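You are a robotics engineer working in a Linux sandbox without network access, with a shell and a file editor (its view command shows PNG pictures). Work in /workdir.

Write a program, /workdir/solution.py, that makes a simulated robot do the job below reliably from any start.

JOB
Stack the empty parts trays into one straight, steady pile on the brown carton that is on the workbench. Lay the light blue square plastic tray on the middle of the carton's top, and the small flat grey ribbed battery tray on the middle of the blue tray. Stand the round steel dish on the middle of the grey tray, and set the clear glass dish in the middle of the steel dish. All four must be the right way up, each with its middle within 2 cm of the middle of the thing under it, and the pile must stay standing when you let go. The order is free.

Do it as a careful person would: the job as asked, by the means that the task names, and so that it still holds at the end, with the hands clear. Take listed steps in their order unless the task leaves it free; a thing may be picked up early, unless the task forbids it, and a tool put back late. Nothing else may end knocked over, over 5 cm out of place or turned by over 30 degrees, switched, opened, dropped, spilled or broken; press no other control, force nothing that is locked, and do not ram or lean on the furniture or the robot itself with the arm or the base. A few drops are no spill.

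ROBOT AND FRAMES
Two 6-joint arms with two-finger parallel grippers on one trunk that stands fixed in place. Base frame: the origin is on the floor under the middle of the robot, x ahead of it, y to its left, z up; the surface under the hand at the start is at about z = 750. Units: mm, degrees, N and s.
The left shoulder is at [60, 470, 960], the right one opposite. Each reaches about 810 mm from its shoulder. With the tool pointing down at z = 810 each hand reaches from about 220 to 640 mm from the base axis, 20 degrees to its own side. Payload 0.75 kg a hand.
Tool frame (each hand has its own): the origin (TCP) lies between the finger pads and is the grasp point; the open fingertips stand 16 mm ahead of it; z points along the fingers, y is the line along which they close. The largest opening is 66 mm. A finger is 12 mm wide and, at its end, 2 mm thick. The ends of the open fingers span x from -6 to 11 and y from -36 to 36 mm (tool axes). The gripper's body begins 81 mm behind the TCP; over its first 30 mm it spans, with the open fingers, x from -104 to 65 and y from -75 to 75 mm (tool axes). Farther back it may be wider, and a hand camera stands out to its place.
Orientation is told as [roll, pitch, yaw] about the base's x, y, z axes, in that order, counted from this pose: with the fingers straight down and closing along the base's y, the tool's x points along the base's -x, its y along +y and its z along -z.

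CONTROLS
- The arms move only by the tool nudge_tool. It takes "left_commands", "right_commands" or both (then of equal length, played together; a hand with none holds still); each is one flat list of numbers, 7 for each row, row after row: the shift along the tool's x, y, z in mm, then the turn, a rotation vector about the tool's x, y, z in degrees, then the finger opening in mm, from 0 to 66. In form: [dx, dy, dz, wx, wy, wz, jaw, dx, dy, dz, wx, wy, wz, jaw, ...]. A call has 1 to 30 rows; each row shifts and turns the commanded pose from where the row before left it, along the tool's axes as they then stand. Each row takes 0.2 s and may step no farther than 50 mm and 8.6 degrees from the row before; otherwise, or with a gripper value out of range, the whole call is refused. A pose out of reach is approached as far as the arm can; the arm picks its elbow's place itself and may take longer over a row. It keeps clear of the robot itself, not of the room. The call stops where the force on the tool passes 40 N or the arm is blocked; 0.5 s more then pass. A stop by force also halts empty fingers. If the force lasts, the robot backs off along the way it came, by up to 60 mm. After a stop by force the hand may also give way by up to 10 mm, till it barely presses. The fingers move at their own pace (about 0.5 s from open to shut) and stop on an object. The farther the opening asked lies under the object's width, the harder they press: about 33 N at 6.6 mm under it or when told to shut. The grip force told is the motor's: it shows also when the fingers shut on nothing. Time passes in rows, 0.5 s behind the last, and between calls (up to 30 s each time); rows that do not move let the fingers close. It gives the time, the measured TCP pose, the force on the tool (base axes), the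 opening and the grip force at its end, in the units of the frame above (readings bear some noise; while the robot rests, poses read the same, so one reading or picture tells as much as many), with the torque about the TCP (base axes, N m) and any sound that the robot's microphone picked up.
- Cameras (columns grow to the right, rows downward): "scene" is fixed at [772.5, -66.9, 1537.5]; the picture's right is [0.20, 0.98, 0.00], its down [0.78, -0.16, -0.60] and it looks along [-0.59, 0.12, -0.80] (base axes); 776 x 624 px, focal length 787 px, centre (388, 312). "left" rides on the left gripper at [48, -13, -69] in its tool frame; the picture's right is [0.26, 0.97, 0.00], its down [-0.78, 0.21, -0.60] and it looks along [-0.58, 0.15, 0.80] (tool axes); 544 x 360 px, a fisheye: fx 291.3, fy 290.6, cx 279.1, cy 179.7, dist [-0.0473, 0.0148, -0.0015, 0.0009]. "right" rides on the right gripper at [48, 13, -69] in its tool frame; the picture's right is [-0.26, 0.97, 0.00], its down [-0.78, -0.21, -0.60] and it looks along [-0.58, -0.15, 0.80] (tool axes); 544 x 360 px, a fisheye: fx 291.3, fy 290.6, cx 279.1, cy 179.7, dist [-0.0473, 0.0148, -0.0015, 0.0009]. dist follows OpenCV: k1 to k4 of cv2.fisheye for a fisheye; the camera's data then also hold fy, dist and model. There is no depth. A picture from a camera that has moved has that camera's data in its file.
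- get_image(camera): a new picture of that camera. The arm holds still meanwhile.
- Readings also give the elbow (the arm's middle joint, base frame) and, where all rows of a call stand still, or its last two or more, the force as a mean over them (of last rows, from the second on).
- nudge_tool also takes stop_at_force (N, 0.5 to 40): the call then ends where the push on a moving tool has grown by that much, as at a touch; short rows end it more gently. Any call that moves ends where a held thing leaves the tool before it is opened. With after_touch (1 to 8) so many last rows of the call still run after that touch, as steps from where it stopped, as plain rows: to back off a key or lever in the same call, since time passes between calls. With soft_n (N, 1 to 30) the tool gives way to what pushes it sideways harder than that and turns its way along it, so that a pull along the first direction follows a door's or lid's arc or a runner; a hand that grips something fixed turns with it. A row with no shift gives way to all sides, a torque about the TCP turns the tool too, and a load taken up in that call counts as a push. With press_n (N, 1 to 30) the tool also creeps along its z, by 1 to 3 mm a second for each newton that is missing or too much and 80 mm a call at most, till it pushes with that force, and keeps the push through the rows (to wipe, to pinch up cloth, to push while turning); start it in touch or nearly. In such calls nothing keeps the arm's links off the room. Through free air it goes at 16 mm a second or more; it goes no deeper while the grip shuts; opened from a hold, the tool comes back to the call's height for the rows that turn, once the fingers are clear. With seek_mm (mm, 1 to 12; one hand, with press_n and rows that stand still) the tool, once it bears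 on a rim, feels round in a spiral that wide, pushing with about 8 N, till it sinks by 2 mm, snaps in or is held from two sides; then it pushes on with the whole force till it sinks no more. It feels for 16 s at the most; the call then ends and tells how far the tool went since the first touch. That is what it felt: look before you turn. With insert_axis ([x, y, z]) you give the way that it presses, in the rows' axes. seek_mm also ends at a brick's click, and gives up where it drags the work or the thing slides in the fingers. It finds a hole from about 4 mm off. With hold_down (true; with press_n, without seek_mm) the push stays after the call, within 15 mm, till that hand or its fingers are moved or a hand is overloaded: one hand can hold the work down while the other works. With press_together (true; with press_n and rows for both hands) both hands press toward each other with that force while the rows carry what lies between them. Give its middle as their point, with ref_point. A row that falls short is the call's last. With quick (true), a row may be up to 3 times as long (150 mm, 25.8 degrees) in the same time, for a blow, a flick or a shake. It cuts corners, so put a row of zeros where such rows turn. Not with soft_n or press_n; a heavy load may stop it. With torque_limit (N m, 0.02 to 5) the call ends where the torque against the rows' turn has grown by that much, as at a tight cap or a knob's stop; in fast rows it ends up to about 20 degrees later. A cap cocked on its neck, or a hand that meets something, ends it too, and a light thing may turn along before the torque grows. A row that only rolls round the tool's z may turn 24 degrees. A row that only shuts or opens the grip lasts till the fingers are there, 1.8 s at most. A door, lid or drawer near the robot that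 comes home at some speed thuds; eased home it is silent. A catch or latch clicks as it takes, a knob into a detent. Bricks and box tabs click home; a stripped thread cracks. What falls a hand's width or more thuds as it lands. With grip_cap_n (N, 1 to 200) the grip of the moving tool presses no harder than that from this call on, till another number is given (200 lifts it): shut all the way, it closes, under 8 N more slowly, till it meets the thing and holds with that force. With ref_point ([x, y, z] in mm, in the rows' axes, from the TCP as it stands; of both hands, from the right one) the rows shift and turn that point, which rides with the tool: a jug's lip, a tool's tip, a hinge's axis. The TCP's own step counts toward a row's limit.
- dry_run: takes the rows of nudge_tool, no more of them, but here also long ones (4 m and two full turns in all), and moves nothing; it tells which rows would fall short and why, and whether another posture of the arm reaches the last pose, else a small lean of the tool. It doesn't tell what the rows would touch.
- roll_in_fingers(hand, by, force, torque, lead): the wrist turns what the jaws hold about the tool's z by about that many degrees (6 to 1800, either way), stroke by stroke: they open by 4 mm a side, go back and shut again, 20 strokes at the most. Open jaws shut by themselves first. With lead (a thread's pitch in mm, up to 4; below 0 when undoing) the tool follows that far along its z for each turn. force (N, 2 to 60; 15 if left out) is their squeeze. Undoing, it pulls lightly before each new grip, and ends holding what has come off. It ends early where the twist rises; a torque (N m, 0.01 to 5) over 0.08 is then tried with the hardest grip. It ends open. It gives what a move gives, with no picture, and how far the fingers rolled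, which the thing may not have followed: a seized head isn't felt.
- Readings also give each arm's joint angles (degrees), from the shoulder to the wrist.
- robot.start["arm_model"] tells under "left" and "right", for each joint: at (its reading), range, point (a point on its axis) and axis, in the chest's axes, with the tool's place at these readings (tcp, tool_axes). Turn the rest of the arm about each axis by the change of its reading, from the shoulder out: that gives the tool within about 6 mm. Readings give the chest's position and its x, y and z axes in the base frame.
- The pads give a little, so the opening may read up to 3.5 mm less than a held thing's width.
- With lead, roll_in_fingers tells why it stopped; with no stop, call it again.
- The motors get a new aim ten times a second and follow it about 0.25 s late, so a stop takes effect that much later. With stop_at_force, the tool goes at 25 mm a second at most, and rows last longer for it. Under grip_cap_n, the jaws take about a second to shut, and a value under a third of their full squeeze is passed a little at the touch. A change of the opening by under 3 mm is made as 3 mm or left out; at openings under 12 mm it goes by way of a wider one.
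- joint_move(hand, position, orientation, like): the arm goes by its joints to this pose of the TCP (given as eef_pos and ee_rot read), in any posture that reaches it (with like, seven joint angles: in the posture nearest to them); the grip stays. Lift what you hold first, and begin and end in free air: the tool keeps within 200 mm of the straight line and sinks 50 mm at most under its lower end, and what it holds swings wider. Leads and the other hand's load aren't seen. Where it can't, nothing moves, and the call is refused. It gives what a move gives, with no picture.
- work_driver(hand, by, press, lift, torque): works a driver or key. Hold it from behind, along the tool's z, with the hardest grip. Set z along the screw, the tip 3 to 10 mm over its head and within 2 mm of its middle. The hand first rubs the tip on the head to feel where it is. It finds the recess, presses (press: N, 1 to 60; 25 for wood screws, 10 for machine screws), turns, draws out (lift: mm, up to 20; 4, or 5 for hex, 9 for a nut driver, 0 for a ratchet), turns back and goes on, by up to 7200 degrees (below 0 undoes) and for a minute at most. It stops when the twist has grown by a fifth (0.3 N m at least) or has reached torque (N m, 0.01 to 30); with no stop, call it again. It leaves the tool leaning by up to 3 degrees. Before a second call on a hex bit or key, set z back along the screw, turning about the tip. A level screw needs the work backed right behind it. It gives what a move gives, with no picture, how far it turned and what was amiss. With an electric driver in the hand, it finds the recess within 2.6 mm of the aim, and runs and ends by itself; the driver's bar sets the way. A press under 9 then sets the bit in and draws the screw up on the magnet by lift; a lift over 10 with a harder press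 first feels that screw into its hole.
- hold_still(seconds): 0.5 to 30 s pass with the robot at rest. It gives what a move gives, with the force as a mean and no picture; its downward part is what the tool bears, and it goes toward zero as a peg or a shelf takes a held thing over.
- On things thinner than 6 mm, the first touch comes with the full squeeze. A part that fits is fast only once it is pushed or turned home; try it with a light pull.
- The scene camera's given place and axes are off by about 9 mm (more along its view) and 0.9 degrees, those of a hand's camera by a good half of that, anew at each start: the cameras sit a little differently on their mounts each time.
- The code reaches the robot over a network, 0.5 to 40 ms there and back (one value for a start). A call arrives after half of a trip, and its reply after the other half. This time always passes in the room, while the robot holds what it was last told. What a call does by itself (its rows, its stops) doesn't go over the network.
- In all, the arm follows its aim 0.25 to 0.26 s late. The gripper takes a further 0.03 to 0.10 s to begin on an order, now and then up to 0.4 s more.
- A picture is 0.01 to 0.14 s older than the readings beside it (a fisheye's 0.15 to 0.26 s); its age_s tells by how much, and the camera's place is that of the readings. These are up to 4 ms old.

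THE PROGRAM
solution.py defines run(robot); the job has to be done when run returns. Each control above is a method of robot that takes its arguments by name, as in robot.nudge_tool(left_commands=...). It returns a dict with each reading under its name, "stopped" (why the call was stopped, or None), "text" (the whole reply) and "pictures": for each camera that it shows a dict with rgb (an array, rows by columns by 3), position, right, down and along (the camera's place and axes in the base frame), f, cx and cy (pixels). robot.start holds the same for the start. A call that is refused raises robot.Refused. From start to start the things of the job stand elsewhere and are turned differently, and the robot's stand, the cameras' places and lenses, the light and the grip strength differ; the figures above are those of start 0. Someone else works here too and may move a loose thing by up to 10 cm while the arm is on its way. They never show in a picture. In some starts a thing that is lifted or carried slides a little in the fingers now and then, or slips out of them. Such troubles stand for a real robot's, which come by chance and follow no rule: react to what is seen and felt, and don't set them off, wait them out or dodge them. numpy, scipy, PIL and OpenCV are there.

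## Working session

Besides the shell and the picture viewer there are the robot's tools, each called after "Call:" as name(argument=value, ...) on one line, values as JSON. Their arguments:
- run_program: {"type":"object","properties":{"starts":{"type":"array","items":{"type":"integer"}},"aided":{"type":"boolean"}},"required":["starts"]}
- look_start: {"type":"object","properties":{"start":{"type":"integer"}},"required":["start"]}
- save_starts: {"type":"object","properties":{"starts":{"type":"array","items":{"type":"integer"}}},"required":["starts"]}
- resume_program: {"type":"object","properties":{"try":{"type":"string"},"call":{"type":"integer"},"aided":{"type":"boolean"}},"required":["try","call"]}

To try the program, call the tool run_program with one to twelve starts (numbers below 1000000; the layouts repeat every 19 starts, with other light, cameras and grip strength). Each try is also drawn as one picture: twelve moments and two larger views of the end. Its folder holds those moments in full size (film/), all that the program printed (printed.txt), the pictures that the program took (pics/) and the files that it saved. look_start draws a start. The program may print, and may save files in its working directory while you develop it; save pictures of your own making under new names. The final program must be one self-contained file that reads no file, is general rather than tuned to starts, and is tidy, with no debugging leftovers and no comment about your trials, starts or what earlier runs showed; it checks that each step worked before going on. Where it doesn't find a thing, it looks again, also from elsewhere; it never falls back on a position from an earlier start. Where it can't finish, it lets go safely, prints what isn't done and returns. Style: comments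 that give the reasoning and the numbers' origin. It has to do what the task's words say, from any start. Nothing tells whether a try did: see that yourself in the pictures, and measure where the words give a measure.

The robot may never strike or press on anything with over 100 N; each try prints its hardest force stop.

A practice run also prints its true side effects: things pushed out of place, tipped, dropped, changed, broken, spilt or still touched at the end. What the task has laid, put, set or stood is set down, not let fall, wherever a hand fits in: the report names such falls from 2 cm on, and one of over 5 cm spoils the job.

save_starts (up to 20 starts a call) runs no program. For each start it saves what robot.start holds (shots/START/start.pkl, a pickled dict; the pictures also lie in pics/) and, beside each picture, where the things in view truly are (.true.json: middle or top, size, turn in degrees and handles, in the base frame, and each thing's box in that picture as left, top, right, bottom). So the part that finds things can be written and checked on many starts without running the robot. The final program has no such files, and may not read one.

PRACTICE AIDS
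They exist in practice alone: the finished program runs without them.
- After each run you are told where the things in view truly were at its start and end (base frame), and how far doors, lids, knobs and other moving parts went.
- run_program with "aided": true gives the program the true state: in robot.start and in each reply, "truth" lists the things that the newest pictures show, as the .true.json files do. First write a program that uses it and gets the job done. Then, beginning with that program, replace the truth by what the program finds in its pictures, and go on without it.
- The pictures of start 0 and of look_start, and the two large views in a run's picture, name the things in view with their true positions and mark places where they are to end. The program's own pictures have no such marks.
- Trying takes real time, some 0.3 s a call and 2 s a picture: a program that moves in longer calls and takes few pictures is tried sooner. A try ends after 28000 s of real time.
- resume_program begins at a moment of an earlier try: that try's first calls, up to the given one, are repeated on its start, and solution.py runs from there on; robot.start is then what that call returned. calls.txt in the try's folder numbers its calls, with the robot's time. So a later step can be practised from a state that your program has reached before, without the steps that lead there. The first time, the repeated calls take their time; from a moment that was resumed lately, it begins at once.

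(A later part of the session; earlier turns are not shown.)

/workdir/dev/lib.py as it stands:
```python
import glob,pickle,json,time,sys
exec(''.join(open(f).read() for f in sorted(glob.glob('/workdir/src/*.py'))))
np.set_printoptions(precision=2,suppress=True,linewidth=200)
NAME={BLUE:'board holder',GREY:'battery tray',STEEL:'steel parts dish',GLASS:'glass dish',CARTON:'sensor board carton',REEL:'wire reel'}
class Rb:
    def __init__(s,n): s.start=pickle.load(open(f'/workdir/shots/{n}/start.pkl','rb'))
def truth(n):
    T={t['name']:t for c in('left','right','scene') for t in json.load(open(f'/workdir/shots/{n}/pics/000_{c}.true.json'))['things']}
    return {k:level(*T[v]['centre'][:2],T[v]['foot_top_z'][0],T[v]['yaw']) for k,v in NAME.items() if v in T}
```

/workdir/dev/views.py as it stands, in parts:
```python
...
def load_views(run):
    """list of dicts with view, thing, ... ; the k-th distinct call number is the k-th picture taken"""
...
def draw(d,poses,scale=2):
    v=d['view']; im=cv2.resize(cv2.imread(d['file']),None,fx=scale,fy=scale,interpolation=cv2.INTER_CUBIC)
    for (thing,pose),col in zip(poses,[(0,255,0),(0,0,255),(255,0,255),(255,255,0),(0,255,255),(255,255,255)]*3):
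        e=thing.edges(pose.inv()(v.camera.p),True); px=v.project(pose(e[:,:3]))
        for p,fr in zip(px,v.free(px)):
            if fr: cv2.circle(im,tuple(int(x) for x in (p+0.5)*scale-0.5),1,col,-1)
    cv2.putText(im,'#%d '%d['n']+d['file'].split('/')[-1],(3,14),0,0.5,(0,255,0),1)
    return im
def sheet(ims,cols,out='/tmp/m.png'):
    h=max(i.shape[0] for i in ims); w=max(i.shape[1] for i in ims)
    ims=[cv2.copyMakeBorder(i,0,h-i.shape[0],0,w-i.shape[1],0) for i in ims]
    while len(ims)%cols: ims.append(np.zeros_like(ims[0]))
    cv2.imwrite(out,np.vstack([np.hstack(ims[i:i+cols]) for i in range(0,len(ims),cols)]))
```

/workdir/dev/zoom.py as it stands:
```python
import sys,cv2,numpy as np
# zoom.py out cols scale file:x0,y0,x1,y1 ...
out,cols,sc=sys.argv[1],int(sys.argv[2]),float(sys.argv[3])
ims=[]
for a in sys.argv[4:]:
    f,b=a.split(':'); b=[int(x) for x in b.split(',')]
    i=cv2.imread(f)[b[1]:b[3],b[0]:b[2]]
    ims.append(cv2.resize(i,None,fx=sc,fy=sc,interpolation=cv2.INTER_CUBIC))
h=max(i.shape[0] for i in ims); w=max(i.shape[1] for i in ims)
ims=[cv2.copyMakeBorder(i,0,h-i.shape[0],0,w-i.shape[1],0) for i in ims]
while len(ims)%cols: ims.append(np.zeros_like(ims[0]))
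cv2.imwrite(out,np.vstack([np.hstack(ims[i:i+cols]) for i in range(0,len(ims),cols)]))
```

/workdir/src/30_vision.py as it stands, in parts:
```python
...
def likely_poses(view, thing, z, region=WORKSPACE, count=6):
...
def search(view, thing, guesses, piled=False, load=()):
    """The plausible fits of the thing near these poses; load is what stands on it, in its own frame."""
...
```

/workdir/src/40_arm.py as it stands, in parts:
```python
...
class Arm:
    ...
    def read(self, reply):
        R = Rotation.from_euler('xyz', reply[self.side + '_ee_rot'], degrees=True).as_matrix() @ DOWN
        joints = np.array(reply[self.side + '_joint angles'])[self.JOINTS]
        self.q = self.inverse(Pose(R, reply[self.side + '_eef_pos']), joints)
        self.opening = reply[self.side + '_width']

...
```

Call:
run_program(starts=[0,1], aided=true)

```text
start 0: the program ran to its end; ended at 589 s after 494 calls; force stops 0; side effects: none; picture: runs/011_start0/film.png
truly, at the start (base frame, mm): board holder middle [400.0, 270.0, 797.0], turned 180.0 degrees; sensor board carton middle [420.0, 50.0, 775.0], turned 180.0 degrees; battery tray middle [298.0, -72.0, 754.0], turned 180.0 degrees; steel parts dish middle [381.0, -229.0, 763.0], turned 95.0 degrees; glass dish middle [296.0, 124.0, 766.0], turned 165.0 degrees; wire reel middle [400.0, 270.0, 770.0], turned 180.0 degrees; solder wire dispenser middle [486.0, -128.0, 758.0], turned 2.0 degrees; sensor board middle [570.0, -130.0, 756.0], turned -96.0 degrees; cross screwdriver middle [590.0, 185.0, 765.0], turned -175.0 degrees; controller board middle [570.0, 0.0, 758.0], turned -83.0 degrees; fume extractor switch middle [703.0, -163.0, 883.0], turned to -12.0 degrees (shut -12.0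, open 12.0); soldering iron middle [677.0, -240.0, 794.0], turned -90.0 degrees; soldering iron cord middle [571.0, -338.0, 757.0]; antistatic brush middle [672.0, 110.0, 756.0], turned -172.0 degrees; extractor rotor middle [728.0, -120.0, 815.0], turned to 0.0 degrees (shut 0.0, open 360.0); fume extractor middle [735.0, -120.0, 824.0], turned -90.0 degrees
truly, at the end (base frame, mm): board holder middle [421.0, 53.0, 807.0], turned -180.0 degrees; sensor board carton middle [421.0, 50.0, 775.0], turned 180.0 degrees; battery tray middle [426.0, 61.0, 813.0], turned 90.0 degrees; steel parts dish middle [436.0, 56.0, 830.0], turned 172.0 degrees; glass dish middle [436.0, 57.0, 848.0], turned 125.0 degrees; wire reel middle [400.0, 270.0, 770.0], turned 180.0 degrees; cartridge fuse middle [495.0, -500.0, 753.0], turned -11.0 degrees; cartridge fuse middle [495.0, -550.0, 753.0], turned -11.0 degrees; soldering iron cord middle [571.0, -338.0, 757.0]; rechargeable battery middle [600.0, -440.0, 757.0], turned 180.0 degrees; usb stick middle [538.0, -591.0, 754.0], turned -110.0 degrees; solder wire dispenser middle [486.0, -128.0, 758.0], turned 2.0 degrees; leather desk pad middle [374.0, -738.0, 751.0], turned -179.0 degrees; cross screwdriver middle [590.0, 185.0, 765.0], turned -175.0 degrees; rechargeable battery middle [600.0, -600.0, 757.0], turned 180.0 degrees; rechargeable battery middle [580.0, -630.0, 757.0], turned 180.0 degrees
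truly, parts that move: fume extractor switch turns from -12 (shut) to 12 (open) degrees: -12 at the start, -12 to -12 on the way, -12 at the end; extractor rotor turns from 0 (shut) to 360 (open) degrees: 0 at the start, 0 to 0 on the way, 0 at the end; temperature knob turns from 0 (shut) to 240 (open) degrees: 0 at the start, 0 to 0 on the way, 0 at the end
Trouble: the glass dish does not go down onto its seat.
Trouble: the glass dish does not go down onto its seat.
Trouble: the glass dish does not go down onto its seat.
Trouble: the glass dish does not go down onto its seat.

start 1: the program ran to its end; ended at 392 s after 312 calls; force stops 0; side effects: none; picture: runs/011_start1/film.png
truly, at the start (base frame, mm): board holder middle [400.0, 320.0, 797.0], turned 180.0 degrees; sensor board carton middle [435.0, 67.0, 775.0], turned 92.0 degrees; battery tray middle [287.0, -80.0, 754.0], turned 180.0 degrees; steel parts dish middle [431.0, -207.0, 763.0], turned 91.0 degrees; glass dish middle [260.0, 85.0, 766.0], turned 139.0 degrees; wire reel middle [400.0, 320.0, 770.0], turned 180.0 degrees; solder wire dispenser middle [486.0, -78.0, 758.0], turned 2.0 degrees; cross screwdriver middle [590.0, 235.0, 765.0], turned -175.0 degrees; controller board middle [570.0, 50.0, 758.0], turned -83.0 degrees; sensor board middle [570.0, -80.0, 756.0], turned -96.0 degrees; antistatic brush middle [672.0, 160.0, 756.0], turned -172.0 degrees; soldering iron cord middle [571.0, -288.0, 757.0]; fume extractor switch middle [703.0, -113.0, 883.0], turned to -12.0 degrees (shut -12.0, open 12.0); soldering iron middle [677.0, -190.0, 794.0], turned -90.0 degrees; magnifying glass middle [570.0, 550.0, 759.0], turned -160.0 degrees
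truly, at the end (base frame, mm): board holder middle [432.0, 57.0, 807.0], turned -178.0 degrees; sensor board carton middle [435.0, 67.0, 775.0], turned 92.0 degrees; battery tray middle [427.0, 58.0, 813.0], turned 92.0 degrees; steel parts dish middle [429.0, 60.0, 830.0], turned 172.0 degrees; glass dish middle [430.0, 60.0, 848.0], turned -159.0 degrees; wire reel middle [400.0, 320.0, 770.0], turned -180.0 degrees; cartridge fuse middle [495.0, -450.0, 753.0], turned -11.0 degrees; cartridge fuse middle [495.0, -500.0, 753.0], turned -11.0 degrees; usb stick middle [539.0, -541.0, 754.0], turned -110.0 degrees; soldering iron cord middle [571.0, -288.0, 757.0]; rechargeable battery middle [600.0, -390.0, 757.0], turned 180.0 degrees; leather desk pad middle [374.0, -688.0, 751.0], turned -179.0 degrees; rechargeable battery middle [580.0, -580.0, 757.0], turned 180.0 degrees; rechargeable battery middle [600.0, -550.0, 757.0], turned 180.0 degrees; cross screwdriver middle [590.0, 235.0, 765.0], turned -175.0 degrees; solder wire dispenser middle [504.0, -77.0, 758.0], turned -178.0 degrees
truly, parts that move: fume extractor switch turns from -12 (shut) to 12 (open) degrees: -12 at the start, -12 to -12 on the way, -12 at the end; temperature knob turns from 0 (shut) to 240 (open) degrees: 0 at the start, 0 to 0 on the way, 0 at the end; extractor rotor turns from 0 (shut) to 360 (open) degrees: 0 at the start, 0 to 0 on the way, 0 at the end
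Trouble: the blue tray does not sit well on the carton.
Trouble: the blue tray is not where it was last seen.
Trouble: the grey tray does not sit well on the blue tray.
```

```bash
cd /workdir && cut -c1-150 runs/011_start1/log.txt | sed -n '7,200p' | sed 's/ c\[.*//; s/  */ /g'
```

```text
 4 #3 PLAN blue tray left 5.7 lean 5 [356. 4. 40. -31.] [499. -4. 59. 41.] goal [427.1 82.5 800. ] -88
 4 #3 inspect_pile
 12 #5 sight carton 0.67 0.95 z750 err [-3.1 -3.1 -2.9] yaw 2 tilt 7.5/0
 12 #5 PILE carto [435. 67. 750.] t0
 15 #7 sight blue tray 0.89 0.95 z790 err [-16. 0.6 -2.2] yaw 7 tilt 5.9/0
 15 #7 PLAN blue tray left 5.3 lean 5 [317. -7. 38. 66.] [500. -3. 58. 30.] goal [414.6 69.9 800. ] 9
 15 #7 pick
 21 #10 track blue tray 0.93 0.64 [ 6.7 2.1 -2.5 -0.7 0.4 0.6] err [-2.4 2.4 -2.5] yaw 4 tilt 0.8/0
 24 #13 track blue tray 0.93 0.58 [ 1.3 -0.3 -0.8 -0.4 0.1 0.1] err [-1.4 2.4 -0.8] yaw 4 tilt 0.5/0
 25 #14 move touch [ 1.7 -0.6 4.9 -0.3 -0.6 0.1]
 27 #15 jaw 0 2.9 33.0 bias [-0.8 -0.2 -1.2 2. 3.2 0.9]
 29 #17 track blue tray 0.86 0.44 [ 2.7 -1.5 3.3 0.1 -1.9 0.3] err [-2.6 2.7 2.3] yaw 4 tilt 1.9/4
 29 #17 line_up
 33 #20 track blue tray 0.94 0.45 [-0.2 0.1 -0.2 -0.3 0.2 -0.1] err [-3.9 6. 3.6] yaw 3 tilt 0.1/2
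 33 #20 track carton 0.69 0.42 [12.4 3.3 -0.2 0.2 -2.6 -3.3] err [-9.2 6.2 -0.2] yaw 3 tilt 2.6/0
 39 #25 move [-0.7 0.7 -1.8 0.4 -0.1 -0.4]
 39 #26 track blue tray 0.93 0.45 [-0. 0.1 -0. -0.4 0.3 -0. ] err [-3. 6. 3.1] yaw 4 tilt 0.2/2
 39 #26 track carton 0.85 0.33 [ 2.7 -11.4 0. -2. -0.1 -0.4] err [-5.4 -4.3 0. ] yaw 3 tilt 2.0/0
 40 #28 track blue tray 0.93 0.44 [ 0.1 0.1 1.3 -1.1 -1.1 0. ] err [-3.3 7. 4.9] yaw 3 tilt 1.5/2
 40 #28 track carton 0.89 0.31 [ 1.6 -11.1 0. -1.9 -0.2 0.1] err [ -3.8 -15.4 0. ] yaw 3 tilt 1.9/0
 43 #32 track blue tray 0.94 0.42 [-0.1 0.2 2.1 -0.9 -1.9 0.3] err [-4. 6.6 6.9] yaw 3 tilt 2.1/1
 43 #32 track carton 0.85 0.30 [ 0.7 -10.3 0. -0.8 -0.1 0.1] err [ -3.1 -26.2 0. ] yaw 3 tilt 0.8/0
 48 #38 track blue tray 0.82 0.46 [ 0.4 -1. -2.7 -3.6 2.6 -0.1] err [-3. 6.6 4.1] yaw 3 tilt 4.7/0
 48 #38 track carton 0.87 0.33 [ 0.1 -11.1 1.1 -0.2 -0.3 -0.2] err [ -3.1 -37.6 1.1] yaw 3 tilt 0.4/0
 54 #44 track blue tray 0.81 0.49 [-0.1 0. -1.2 -0.1 0.9 0. ] err [-3.3 7.7 3.8] yaw 3 tilt 1.0/4
 54 #44 track carton 0.78 0.32 [ 0.7 -8.6 3.7 1.6 -0.9 0.1] err [ -2.6 -46.9 3.7] yaw 3 tilt 1.9/0
 54 #44 lower
 56 #45 move touch [ 2.3 -0.2 8.8 -0.2 -0.7 0.1]
 56 #46 track blue tray 0.81 0.49 [ 0.1 -0. -0.6 -0.4 0.1 -0. ] err [-2.9 7.7 3.6] yaw 3 tilt 0.8/4
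 56 #46 line_up
 57 #47 move [-2.7 1. -9.5 1.2 0.8 -0.1]
 57 #48 track blue tray 0.89 0.47 [-0.5 0.7 0.2 4.1 -0. -0.1] err [-4.1 8.5 3.9] yaw 3 tilt 5.4/6
 57 #48 track carton 0.68 0.30 [-3.2 -5.3 -0. 0.1 -0. -0.1] err [ -5.4 -50.6 -0. ] yaw 3 tilt 0.1/0
 64 #54 track blue tray 0.95 0.47 [-0. 0.1 -0. 0.6 0.1 0.1] err [-3.4 7.8 3.9] yaw 3 tilt 0.8/2
 64 #54 track carton 0.78 0.31 [ 1.3 -10.8 0. -0.1 -0. 0. ] err [ -4.1 -61.3 0. ] yaw 3 tilt 0.1/0
 66 #56 track blue tray 0.90 0.47 [ 0. 0.1 -0.3 0.5 0.6 0.1] err [-2.6 7.3 3.7] yaw 3 tilt 0.8/2
 66 #56 track carton 0.77 0.30 [ 1.8 -10.2 1.7 -0.8 -0.6 -0.1] err [ -2.5 -71.2 1.7] yaw 3 tilt 1.0/0
 68 #59 track blue tray 0.92 0.47 [ 0. -0. 0.1 -0.2 -0. -0. ] err [-3.2 7.9 3.9] yaw 3 tilt 0.1/2
 68 #59 track carton 0.73 0.29 [ 0.2 -11. 0. -1.1 -0.1 -0.1] err [ -2.2 -82. 0. ] yaw 3 tilt 1.1/0
 70 #61 track blue tray 0.89 0.47 [-0.1 0. -0.2 0.5 0.3 0. ] err [-2.9 7.7 3.4] yaw 3 tilt 0.8/2
 70 #61 track carton 0.72 0.28 [ 1.3 -10.8 0. -1. -0.1 -0.2] err [ -0.8 -92.9 0. ] yaw 3 tilt 1.0/0
 75 #66 move [-2.6 1.9 -4.1 0.5 0.6 -0. ]
 75 #67 track blue tray 0.86 0.47 [-0. 0.5 0.2 0. 0.2 0.2] err [-2.7 8.2 4.4] yaw 3 tilt 0.9/2
 75 #67 track carton 0.66 0.25 [-7.8 -9.5 0.1 -1.1 -0.3 -0. ] err [ -8.7 -103.4 0.1] yaw 3 tilt 1.2/0
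 75 #67 lower
 77 #68 move touch [-2.4 5. -6.3 0.7 0.3 -0.1]
 77 #69 track blue tray 0.76 0.47 [-0.1 -0. -1.9 4.6 0.9 0.1] err [-3.4 8.1 1.4] yaw 3 tilt 5.5/2
 77 #69 let_go
 81 #71 jaw 18 17.9 0.1 bias [-0.8 -0.2 -1.2 2. 3.2 0.9]
 83 #72 force [17.2, -29.0, -2.5]
 83 #72 inspect_pile
 86 #75 sight carton 0.75 0.51 z750 err [-17.5 7.6 2. ] yaw 3 tilt 2.7/0
 90 #77 sight carton 0.64 0.92 z750 err [-13.5 3.9 -0.8] yaw 4 tilt 6.6/0
 90 #77 track blue tray 0.26 1.00 [-16.8 2.5 0.4 0.1 -1.4 -0.3] err [-21.5 122.4 38.2] yaw 11 tilt 5.5/0
 90 #77 PRINT Trouble: the blue tray does not sit well on the carton.
 90 #77 PLAN blue tray left 5.3 lean 5 [516. -0. 65. 32.] [503. -3. 59. 34.] goal [424.4 71. 799.4] 6
 90 #77 inspect_pile
 94 #79 sight carton 0.79 0.96 z750 err [-10. 4.4 0.7] yaw 3 tilt 2.7/0
 94 #79 PILE carto [435. 67. 750.] t0
 96 #81 sight blue tray 0.51 1.00 z790 err [184.3 -91.8 41.6] yaw 10 tilt 6.1/0
 100 #83 sight blue tray 0.60 0.90 z790 err [267.3 -12.3 40.3] yaw -86 tilt 4.6/0
 104 #85 sight blue tray 
 104 #85 PRINT Trouble: the blue tray is not where it was last seen.
 104 #85 find
 109 #87 sight blue tray 0.84 1.00 z750 err [-19. 2.2 1.4] yaw -0 tilt 5.0/0
 109 #87 PLAN blue tray right 7.6 lean 22 [461. 23. 33. -51.] [565. 16. 58. -46.] goal [427.5 70.1 800. ] -176
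 109 #87 inspect_pile
 115 #89 sight carton 0.73 0.92 z750 err [2.3 4.1 0.4] yaw -0 tilt 2.0/0
 115 #89 PILE carto [435. 67. 750.] t0
 118 #91 sight blue tray 0.85 0.89 z750 err [-1.5 -1.6 -1.5] yaw -1 tilt 0.9/0
 118 #91 PLAN blue tray right 7.4 lean 22 [468. 22. 34. -52.] [567. 15. 57. -42.] goal [434.7 67.8 800. ] 0
 118 #91 pick
 123 #94 track blue tray 0.87 0.61 [-3.7 2.4 -1. 0.2 0.7 0.6] err [-4.7 0.2 -1. ] yaw -0 tilt 0.7/0
 125 #96 track blue tray 0.81 0.61 [ 0.2 0.8 0.2 -0.1 0.7 0.1] err [-4.2 1.3 0.2] yaw 0 tilt 0.7/0
 126 #97 move touch [ 0.9 0.8 3. 0. -0.1 0.2]
 128 #98 jaw 0 2.9 33.2 bias [-0.4 -0.2 -0.1 1. 0.8 0.1]
 130 #100 track blue tray 0.85 0.46 [ 2.9 4.1 1. -0.1 -2. -0.6] err [-4. 1. -1.1] yaw -0 tilt 1.6/0
 130 #100 line_up
 133 #103 track blue tray 0.79 0.48 [-0.5 5. 0.8 0.4 1.2 0.2] err [-3.2 4.9 0.8] yaw -1 tilt 1.4/2
 133 #103 track carton 0.69 0.31 [-2.4 -1.2 0.4 -0.2 -0.1 0.9] err [-2.8 -0.3 0.4] yaw -1 tilt 0.3/0
 135 #106 track blue tray 0.78 0.48 [-0.1 -0.5 -0.6 -2.1 0.3 0.1] err [-3.2 4.4 0.1] yaw -0 tilt 2.1/1
 135 #106 track carton 0.66 0.33 [ 0. 0.1 1. -0.7 0. -0.1] err [-2.7 0. 1. ] yaw -1 tilt 0.7/0
 141 #111 move [-1.5 -0.7 -3.5 -0.5 0.3 0.3]
 141 #112 track blue tray 0.72 0.48 [ 0.3 1.8 1. 5.8 -1.2 -0.1] err [-4.1 6. -0.1] yaw -1 tilt 5.2/1
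 141 #112 track carton 0.70 0.38 [-1.3 -1.3 0.1 -0.9 -0. 0.3] err [-4. -1.2 0.1] yaw -1 tilt 0.9/0
 144 #115 track blue tray 0.73 0.48 [ 0.1 -0.2 1. 0.9 -0.6 -0.2] err [-3.9 5.2 -0. ] yaw -1 tilt 0.8/4
 144 #115 track carton 0.64 0.44 [ 1.5 -0. 2.2 -2.7 -0. -0.3] err [-2.5 -0.5 2.2] yaw -1 tilt 2.7/0
 144 #115 lower
 145 #116 move touch [ 0.4 1.2 3.8 0.4 -0.1 -0.1]
 145 #117 track blue tray 0.82 0.46 [ 0.4 -1.4 0.9 -0.3 -1.5 -0.1] err [-3.7 4. 0.1] yaw -1 tilt 1.5/0
 145 #117 let_go
 148 #119 jaw 18 17.9 0.1 bias [-0.4 -0.2 -0.1 1. 0.8 0.1]
 150 #120 inspect_pile
 153 #123 sight carton 0.75 0.78 z750 err [-1.1 -0.1 0.9] yaw -1 tilt 1.7/0
 153 #123 track blue tray 0.94 0.95 [-0. -6.9 0.4 0.5 1.4 0.5] err [-1.1 -0.6 0.5] yaw -1 tilt 0.5/0
 153 #123 PILE carto [435. 67. 750.] t0 blue [435. 58. 800.] t0
 153 #123 PLAN grey tray right 4.4 lean 29 [ 506. 23. 75. -139.] [560. 25. 53. -55.] goal [433.9 57.5 808.5] -89
 153 #123 inspect_pile
 156 #125 sight carton 0.75 0.80 z750 err [-1.4 0.1 -0.6] yaw -1 tilt 0.7/0
 156 #125 track blue tray 0.94 0.94 [ 0. -0.4 -0.1 0.2 0.2 -0. ] err [-1.5 -0.8 -0.1] yaw -1 tilt 0.3/0
 156 #125 PILE carto [435. 67. 750.] t0 blue [435. 58. 800.] t0
 160 #127 sight grey tray 0.84 1.00 z750 err [-2. 0.1 -4.6] yaw -1 tilt 0.7/0
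 160 #127 PLAN grey tray right 5.1 lean 29 [ 518. 22. 78. -139.] [559. 25. 52. -55.] goal [433.4 57.2 808.5] -89
 160 #127 pick
 168 #130 track grey tray 0.75 0.87 [-1.4 -0.7 -2.1 -0.8 -1.6 -0.1] err [-2.5 1.1 -2.1] yaw -1 tilt 1.8/0
 172 #135 track grey tray 0.72 0.79 [-0.1 0.2 0. 0.1 -0.7 -0. ] err [-3.2 2.1 0. ] yaw -1 tilt 0.7/0
 174 #136 move touch [ 2.1 1.7 4.2 0.5 -0.6 -0.4]
 176 #137 jaw 30 41.9 33.2 bias [-0.7 -0.1 -0.6 2. 1.5 -0.8]
 178 #139 track grey tray 0.76 0.69 [-4.4 2.3 0.7 0.3 2.2 -0.4] err [-5. 2.1 -2.2] yaw -0 tilt 2.4/1
 178 #139 line_up
 183 #142 track grey tray 0.70 0.70 [-0.2 0.2 -0.3 -0. 0.2 -0. ] err [-3.3 5.2 -1.3] yaw 0 tilt 0.6/2
 183 #142 track blue tray 0.79 0.30 [-1.6 8.6 1.9 -0.3 -0.1 0.8] err [-3.1 7.9 1.9] yaw -1 tilt 0.3/0
 189 #147 move [-1.3 0.8 3.2 0.2 0.1 0.3]
 189 #148 track grey tray 0.70 0.70 [ 0. -0.1 -0. 0. -0.1 0. ] err [-3.2 4.9 -2.1] yaw -0 tilt 0.1/1
 189 #148 track blue tray 0.84 0.24 [-0.6 -7. 1.4 -0.2 -0.2 0.4] err [-3.8 0.9 1.4] yaw -0 tilt 0.3/0
 193 #153 track grey tray 0.74 0.70 [-0.1 0.3 0.6 1.8 0.1 0.1] err [-3.3 5.5 -1.5] yaw -0 tilt 1.6/2
 193 #153 track blue tray 0.82 0.46 [ 0.1 0.4 1.3 0. -0.2 -0.1] err [-3.7 1.3 1.3] yaw -0 tilt 0.2/0
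 196 #156 track grey tray 0.75 0.70 [ 0. -0.3 -0.5 -1.4 -0. -0. ] err [-4. 4.2 -1.9] yaw -0 tilt 1.9/4
 196 #156 track blue tray 0.81 0.45 [-0.1 -0.1 2. 0. -0.3 -0.1] err [-3.8 1.2 2. ] yaw -0 tilt 0.3/0
 198 #159 track grey tray 0.69 0.70 [ 0. 0.2 0.3 1.1 0. -0. ] err [-4.1 5. -1. ] yaw -0 tilt 0.9/2
 198 #159 track blue tray 0.82 0.44 [-0.2 -0.2 1.7 0. -0.1 0.2] err [-4. 1. 1.7] yaw -0 tilt 0.1/0
 198 #159 lower
 200 #160 move touch [ 1.5 0.7 3.6 0.5 -0. -0.3]
 200 #161 track grey tray 0.74 0.70 [ 0. 0.5 2.5 6.6 -0.2 -0.1] err [-3.3 5.1 0.5] yaw -1 tilt 7.0/0
 200 #161 let_go
 203 #163 jaw 56 55.7 0.1 bias [-0.7 -0.1 -0.6 2. 1.5 -0.8]
 205 #164 inspect_pile
 208 #167 sight carton 0.75 0.79 z750 err [-4. -1.3 0.2] yaw -1 tilt 0.2/0
 208 #167 track blue tray 0.93 0.86 [-0.3 0.2 0.1 0.1 0.3 -0. ] err [-3.2 -0.8 0.1] yaw -1 tilt 0.3/0
 208 #167 track grey tray 0.60 1.00 [-11.7 -3.5 6.5 6.5 3.4 2.1] err [-9.8 0.2 6.9] yaw 3 tilt 13.9/0
 208 #167 PRINT Trouble: the grey tray does not sit well on the blue tray.
 208 #167 PLAN grey tray left 1.2 lean 14 [534. -5. 64. 46.] [513. -12. 55. 51.] goal [430.7 56.2 808.5] -89
 208 #167 inspect_pile
 216 #170 sight carton 0.80 0.83 z750 err [-7.3 -1.3 1.6] yaw 1 tilt 2.1/0
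 216 #170 track blue tray 0.91 0.91 [ 2.2 -0.8 -0.3 0.2 0.6 -0.1] err [-2.5 -1.1 -0.3] yaw 1 tilt 0.6/0
 216 #170 PILE carto [435. 67. 750.] t0 blue [434. 57. 800.] t0
 219 #172 sight grey tray 0.70 0.98 z808 err [-3.7 -0.4 3.6] yaw 2 tilt 2.6/0
 219 #172 PLAN grey tray left 0.9 lean 14 [513. -12. 55. 49.] [512. -12. 55. 49.] goal [431.5 56. 808.5] 93
 219 #172 pick
 224 #175 track grey tray 0.70 0.89 [ 1.6 -0. 2.9 -0.6 1.1 -0.5] err [-1.4 -0.1 2.4] yaw 2 tilt 1.2/0
 226 #178 track grey tray 0.72 0.80 [ 0.2 -0.4 1. -0.8 1.1 0.1] err [-0.7 -0.5 0.5] yaw 2 tilt 1.4/0
 227 #179 move touch [-0.3 -0.9 3.4 -0. 0. -0.1]
 229 #180 jaw 30 41.9 33.2 bias [-0.3 0.4 -1.1 0.3 1.6 0.1]
 231 #182 track grey tray 0.73 0.60 [-1. -0.2 3.1 0.7 1.7 0.1] err [-0.9 0.9 2. ] yaw 1 tilt 2.0/0
 231 #182 line_up
 232 #184 track grey tray 0.77 0.60 [ 0.4 -0.5 -0.6 -0.4 0.1 -0.1] err [-0.5 0.9 1.6] yaw 1 tilt 0.1/2
 232 #184 track blue tray 0.89 0.32 [ 0.6 2.3 0.7 0.1 -0.1 -0.6] err [-0.9 1.2 0.7] yaw 2 tilt 0.1/0
 234 #186 track grey tray 0.73 0.61 [ 0. 0. 0. -0. -0.2 0.1] err [0.4 0.6 1.3] yaw 1 tilt 0.3/2
 234 #186 track blue tray 0.85 0.43 [ 0.4 -0.9 0.5 -0.1 0.4 0.1] err [-0.5 0.4 0.5] yaw 2 tilt 0.4/0
 236 #189 track grey tray 0.56 0.61 [-0. -0.3 0.4 0.1 0.6 0.6] err [-0.2 -0.3 1.4] yaw 2 tilt 0.7/2
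 236 #189 track grey tray 0.24 0.57 [-2.2 -0.5 3.9 -3.1 -2.8 -3. ] err [-2.3 -9.8 10.4] yaw -3 tilt 17.5/2
 236 #189 track grey tray 0.63 0.63 [ 0.1 4. -2.9 -1.7 1.7 0.2] err [ 0.2 -1.7 -0.3] yaw 1 tilt 2.5/2
 236 #189 track grey tray 0.64 0.60 [ -0.7 0.8 2.8 -13.1 0.4 0.2] err [-0.9 0.4 2.4] yaw 2 tilt 1.5/2
 236 #189 track grey tray 0.47 0.62 [-0.4 9.8 -0.2 9.4 2.6 -0. ] err [ 0.1 -1.9 0.6] yaw 1 tilt 5.1/2
 236 #189 track grey tray 0.64 0.63 [-0.1 5.5 2.9 -1.7 1.6 0.2] err [ 0.2 -1.8 -0.4] yaw 1 tilt 2.5/2
 236 #189 track grey tray 0.44 0.61 [ 1. 1.9 3.7 -6.5 -1.5 1.7] err [ 1. -0.4 -2.5] yaw 3 tilt 7.4/2
 236 #189 track grey tray 0.45 0.60 [ 0.5 2.8 -1. 1.6 1.7 0.7] err [ 0.4 -1.1 4.1] yaw 2 tilt 12.6/2
 236 #189 track grey tray 0.56 0.61 [-0. -0.3 0.4 0.1 0.6 0.6] err [-0.2 -0.3 1.4] yaw 2 tilt 0.7/2
 236 #189 track grey tray 0.41 0.66 [ 1.4 -1.8 0.4 0.5 -3.8 3.2] err [ 0.7 2.7 -1.6] yaw 5 tilt 14.5/2
 236 #189 track grey tray 0.56 0.66 [ 2.7 2.2 -2.5 10.4 -0.3 2.7] err [ 2.7 -3.8 -3.2] yaw 3 tilt 3.9/2
 236 #189 track grey tray 0.65 0.62 [ 0.2 -0.3 4.4 -1.7 1.6 0.2] err [ 0.2 -1.8 -0.4] yaw 1 tilt 2.5/2
 236 #189 track grey tray 0.43 0.61 [ 1. -3.4 5.5 -6. -1. 1.5] err [ 0.7 -0. -2.3] yaw 3 tilt 7.9/2
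 236 #189 track grey tray 0.64 0.63 [ 0.5 -2.9 -3.9 12.2 2.4 0.3] err [ 0.2 -1.7 -0.3] yaw 1 tilt 2.6/2
 236 #189 track grey tray 0.60 0.66 [-1.3 5.9 5.6 -8.6 0.4 -0.3] err [-1.8 12.2 5. ] yaw 1 tilt 8.7/2
 236 #189 track grey tray 0.47 0.68 [ 0.3 1.6 2.6 -6.6 -0.2 -0.4] err [-0.5 12.4 -0.9] yaw 1 tilt 7.3/2
 236 #189 track grey tray 0.57 0.66 [ 2.9 -3.5 -0.9 10.3 -0.2 2.6] err [ 2.6 -3.7 -3.1] yaw 3 tilt 3.9/2
 236 #189 track grey tray 0.52 0.68 [-0.2 7.1 6.2 0.7 -0.8 0.4] err [-0.6 11.3 -0.1] yaw 2 tilt 0.9/2
 236 #189 track grey tray 0.48 0.69 [-0.4 2.2 6.9 -7.6 0.8 -0.8] err [-0.9 11.5 -2.4] yaw 1 tilt 6.4/2
 236 #189 track blue tray 0.75 0.50 [ 0.3 -0. 1.1 -0.6 -0. 0.2] err [-0.3 0.4 1.1] yaw 2 tilt 0.6/0
 241 #194 track grey tray 0.74 0.62 [-0.4 0.5 0.7 -1.4 0.6 -1.2] err [ 0. -1. -0.] yaw -0 tilt 1.5/3
 241 #194 track blue tray 0.82 0.47 [ 0.1 0.1 0.6 -0.1 0.3 0. ] err [-0.2 0.5 0.6] yaw 2 tilt 0.3/0
 245 #198 track grey tray 0.73 0.61 [-0.2 -0.1 0.5 -1. 0.1 -0.3] err [0.4 0.1 0. ] yaw -0 tilt 0.9/5
 245 #198 track blue tray 0.82 0.46 [-0.1 0.2 0.2 0. 0.2 -0. ] err [-0.3 0.7 0.2] yaw 2 tilt 0.2/0
 245 #198 lower
 247 #199 move touch [ 1.3 -2.1 6.6 -0.8 -0.3 0.1]
 247 #200 track grey tray 0.67 0.62 [-0.2 -1.2 0.9 -2.3 0.8 -0.4] err [ 0.6 -1.4 1.1] yaw -0 tilt 3.2/4
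 247 #200 line_up
 249 #202 track grey tray 0.70 0.61 [-0.5 2.8 0.8 4.9 -2.2 1.1] err [-0.3 1.3 2. ] yaw 1 tilt 5.1/5
 249 #202 track blue tray 0.90 0.35 [-0.8 0.8 0.8 0.2 -0.1 -0.2] err [-1.2 1.5 0.8] yaw 2 tilt 0.2/0
 251 #204 track grey tray 0.73 0.60 [ 0.4 -0.3 -0.4 -0.3 -0.4 0.3] err [0.2 0.5 1.8] yaw 1 tilt 0.5/3
 251 #204 track blue tray 0.87 0.42 [ 0.4 -0.9 -0.3 -0.1 0.3 0.1] err [-0.7 0.6 -0.3] yaw 2 tilt 0.4/0
 256 #210 track grey tray 0.64 0.61 [-1.2 0.8 2.5 -0.1 1.9 0. ] err [-1.2 1.8 4.4] yaw 1 tilt 1.8/2
 256 #210 track blue tray 0.81 0.46 [ 0.9 -0.1 0.2 0. 0.2 0.2] err [0.2 0.5 0.2] yaw 2 tilt 0.2/0
 258 #212 track grey tray 0.65 0.60 [-0.6 0.3 1.4 -0.9 1. -0.4] err [-2. 1.6 5.6] yaw 0 tilt 1.2/4
 258 #212 track blue tray 0.81 0.45 [-0.3 0.2 0.6 0. 0.2 0. ] err [-0.1 0.6 0.6] yaw 2 tilt 0.2/0
 258 #212 lower
 260 #213 move touch [ 3. -1.6 12.3 -0.9 -0.9 -0. ]
 260 #214 track grey tray 0.59 0.59 [-2.8 2.7 3.6 3.2 2.4 -1.1] err [-3.8 4.7 8.4] yaw -0 tilt 2.7/5
 260 #214 track grey tray 0.26 0.53 [-5.9 -3.2 6.6 1.9 -2.3 -5.3] err [-7.1 -9.7 16.1] yaw -6 tilt 13.3/5
 260 #214 track grey tray 0.59 0.59 [-3.1 8.5 2.2 3.1 2.6 -1.3] err [-3.8 4.6 8.3] yaw -0 tilt 2.8/5
 260 #214 track grey tray 0.57 0.58 [-2.7 4.4 3.9 -8.8 1. -1.8] err [-3.6 4.7 7.5] yaw 0 tilt 4.3/5
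 260 #214 track grey tray 0.44 0.64 [ 2.9 3.7 -4.2 -2.2 -0.1 -0. ] err [ 2.5 -3.9 -0.6] yaw -0 tilt 17.1/5
 260 #214 track grey tray 0.57 0.68 [ 4.1 3.3 -1.4 -2.2 0.9 -0.1] err [ 3.9 -1.5 -1.1] yaw 1 tilt 3.1/5
 260 #214 track grey tray 0.57 0.60 [ 1.7 -0.1 2.1 -11.5 -3.8 -1.4] err [ 1.2 -0.8 -0.2] yaw 1 tilt 4.1/5
```

```bash
cd /workdir && cat > dev/show.py <<'E'
exec(open('/workdir/dev/views.py').read())
run,cols,scale=sys.argv[1],int(sys.argv[2]),float(sys.argv[3])
V=load_views(run); ims=[]
for n in map(int,sys.argv[4:]):
    D=[d for d in V if d['n']==n]; best={}
    for d in D:
        if d['kind']=='track': best.setdefault(d['thing'],d['fit'])
        elif d['truth']:
            t=d['truth']; z=t['foot_top_z'][0]; F=list(search(d['view'],d['thing'],likely_poses(d['view'],d['thing'],z),True))
            if F: best.setdefault(d['thing'],max(F,key=quality).pose)
    ims.append(draw(D[0],list(best.items()),scale))
sheet(ims,cols)
E
python3 dev/show.py 011_start1 3 1 5 7 20 26 32 77 100 103 112 142 167 189
```

```text
(no output)
```

View /tmp/m.png

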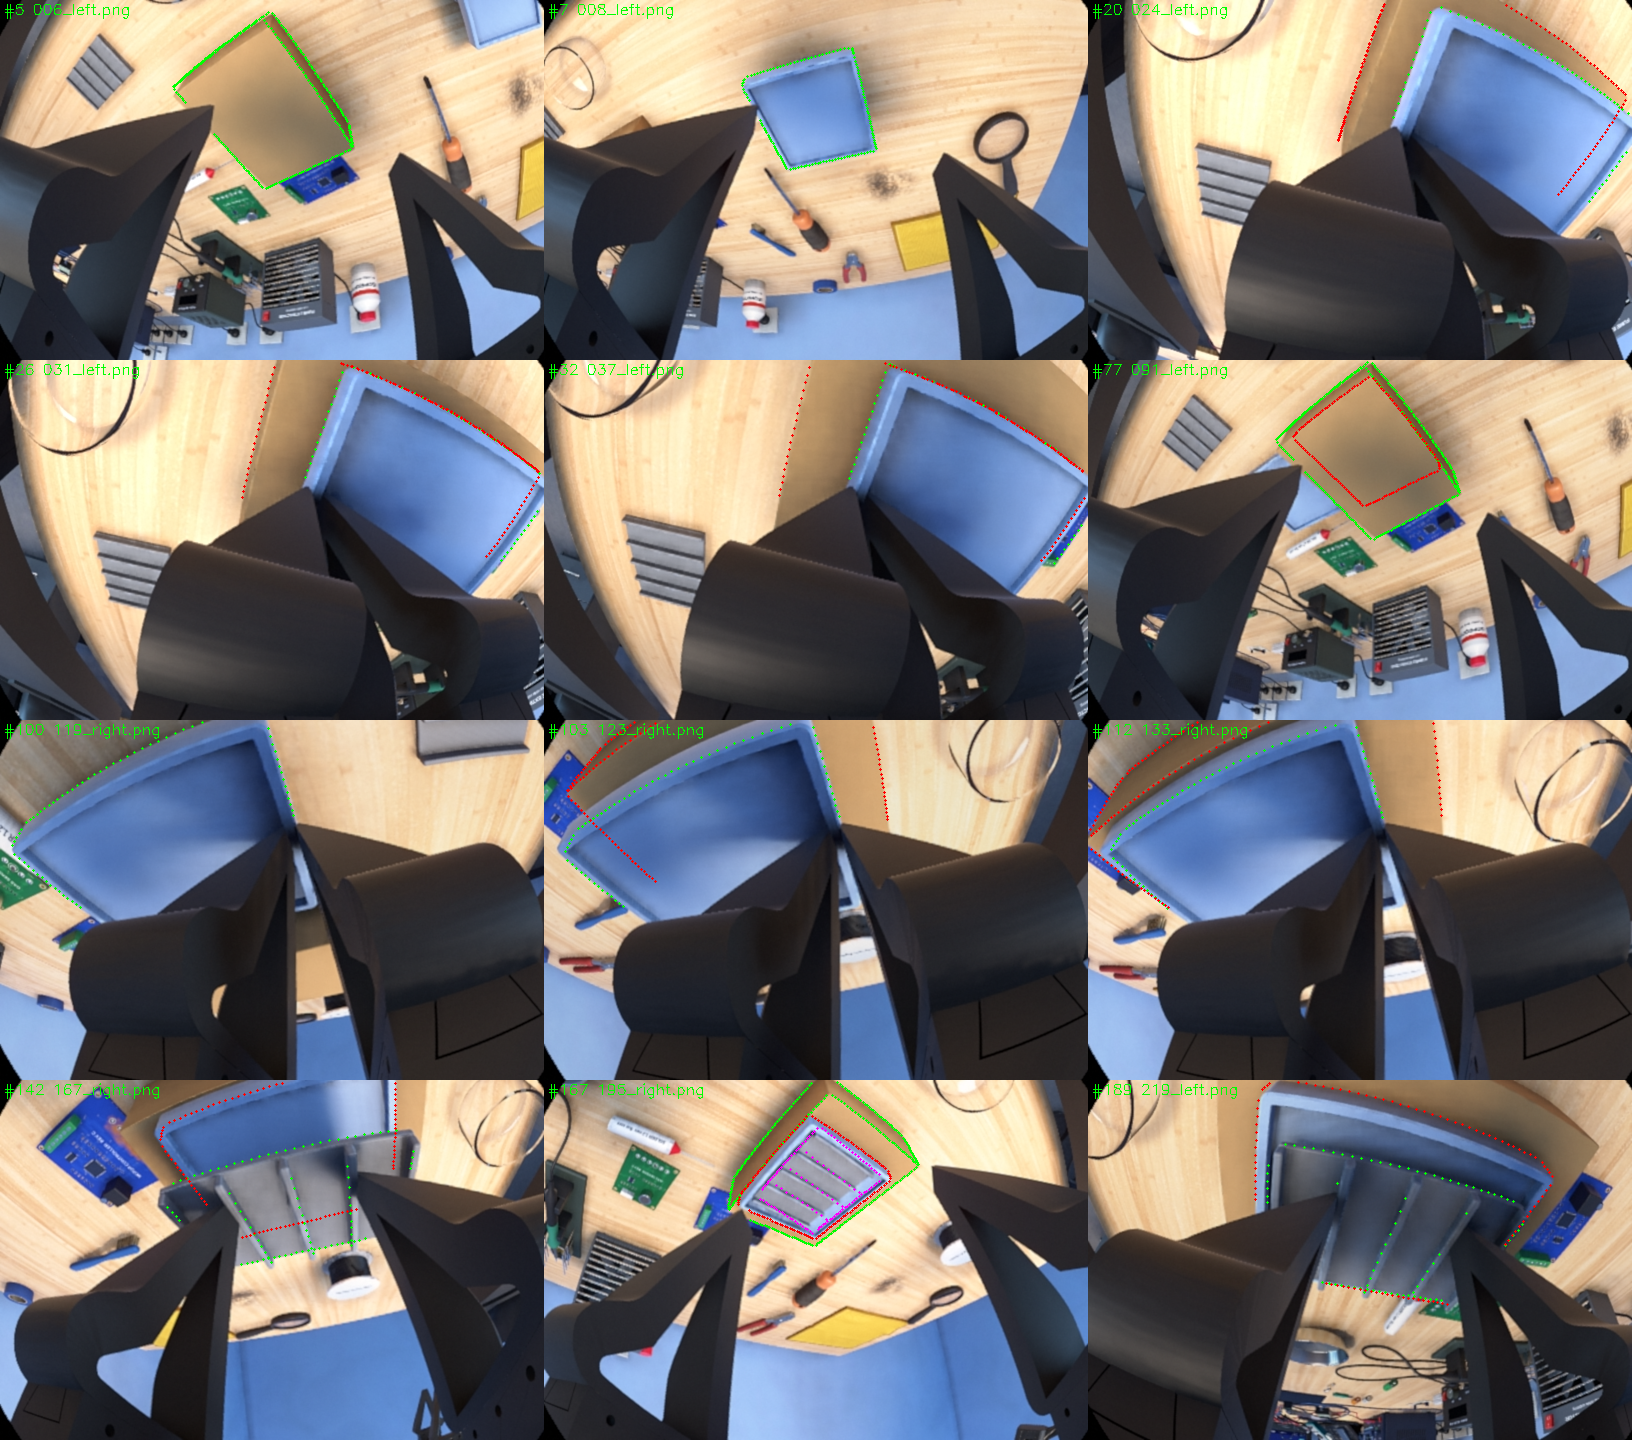

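```bash
cd /workdir && P=runs/011_start1/pics; python3 dev/zoom.py /tmp/m.png 2 2.6 $P/167_right.png:130,0,440,210 $P/219_left.png:150,0,480,240 $P/195_right.png:170,0,400,180 $P/123_right.png:0,0,330,220
```

```text
(no output)
```

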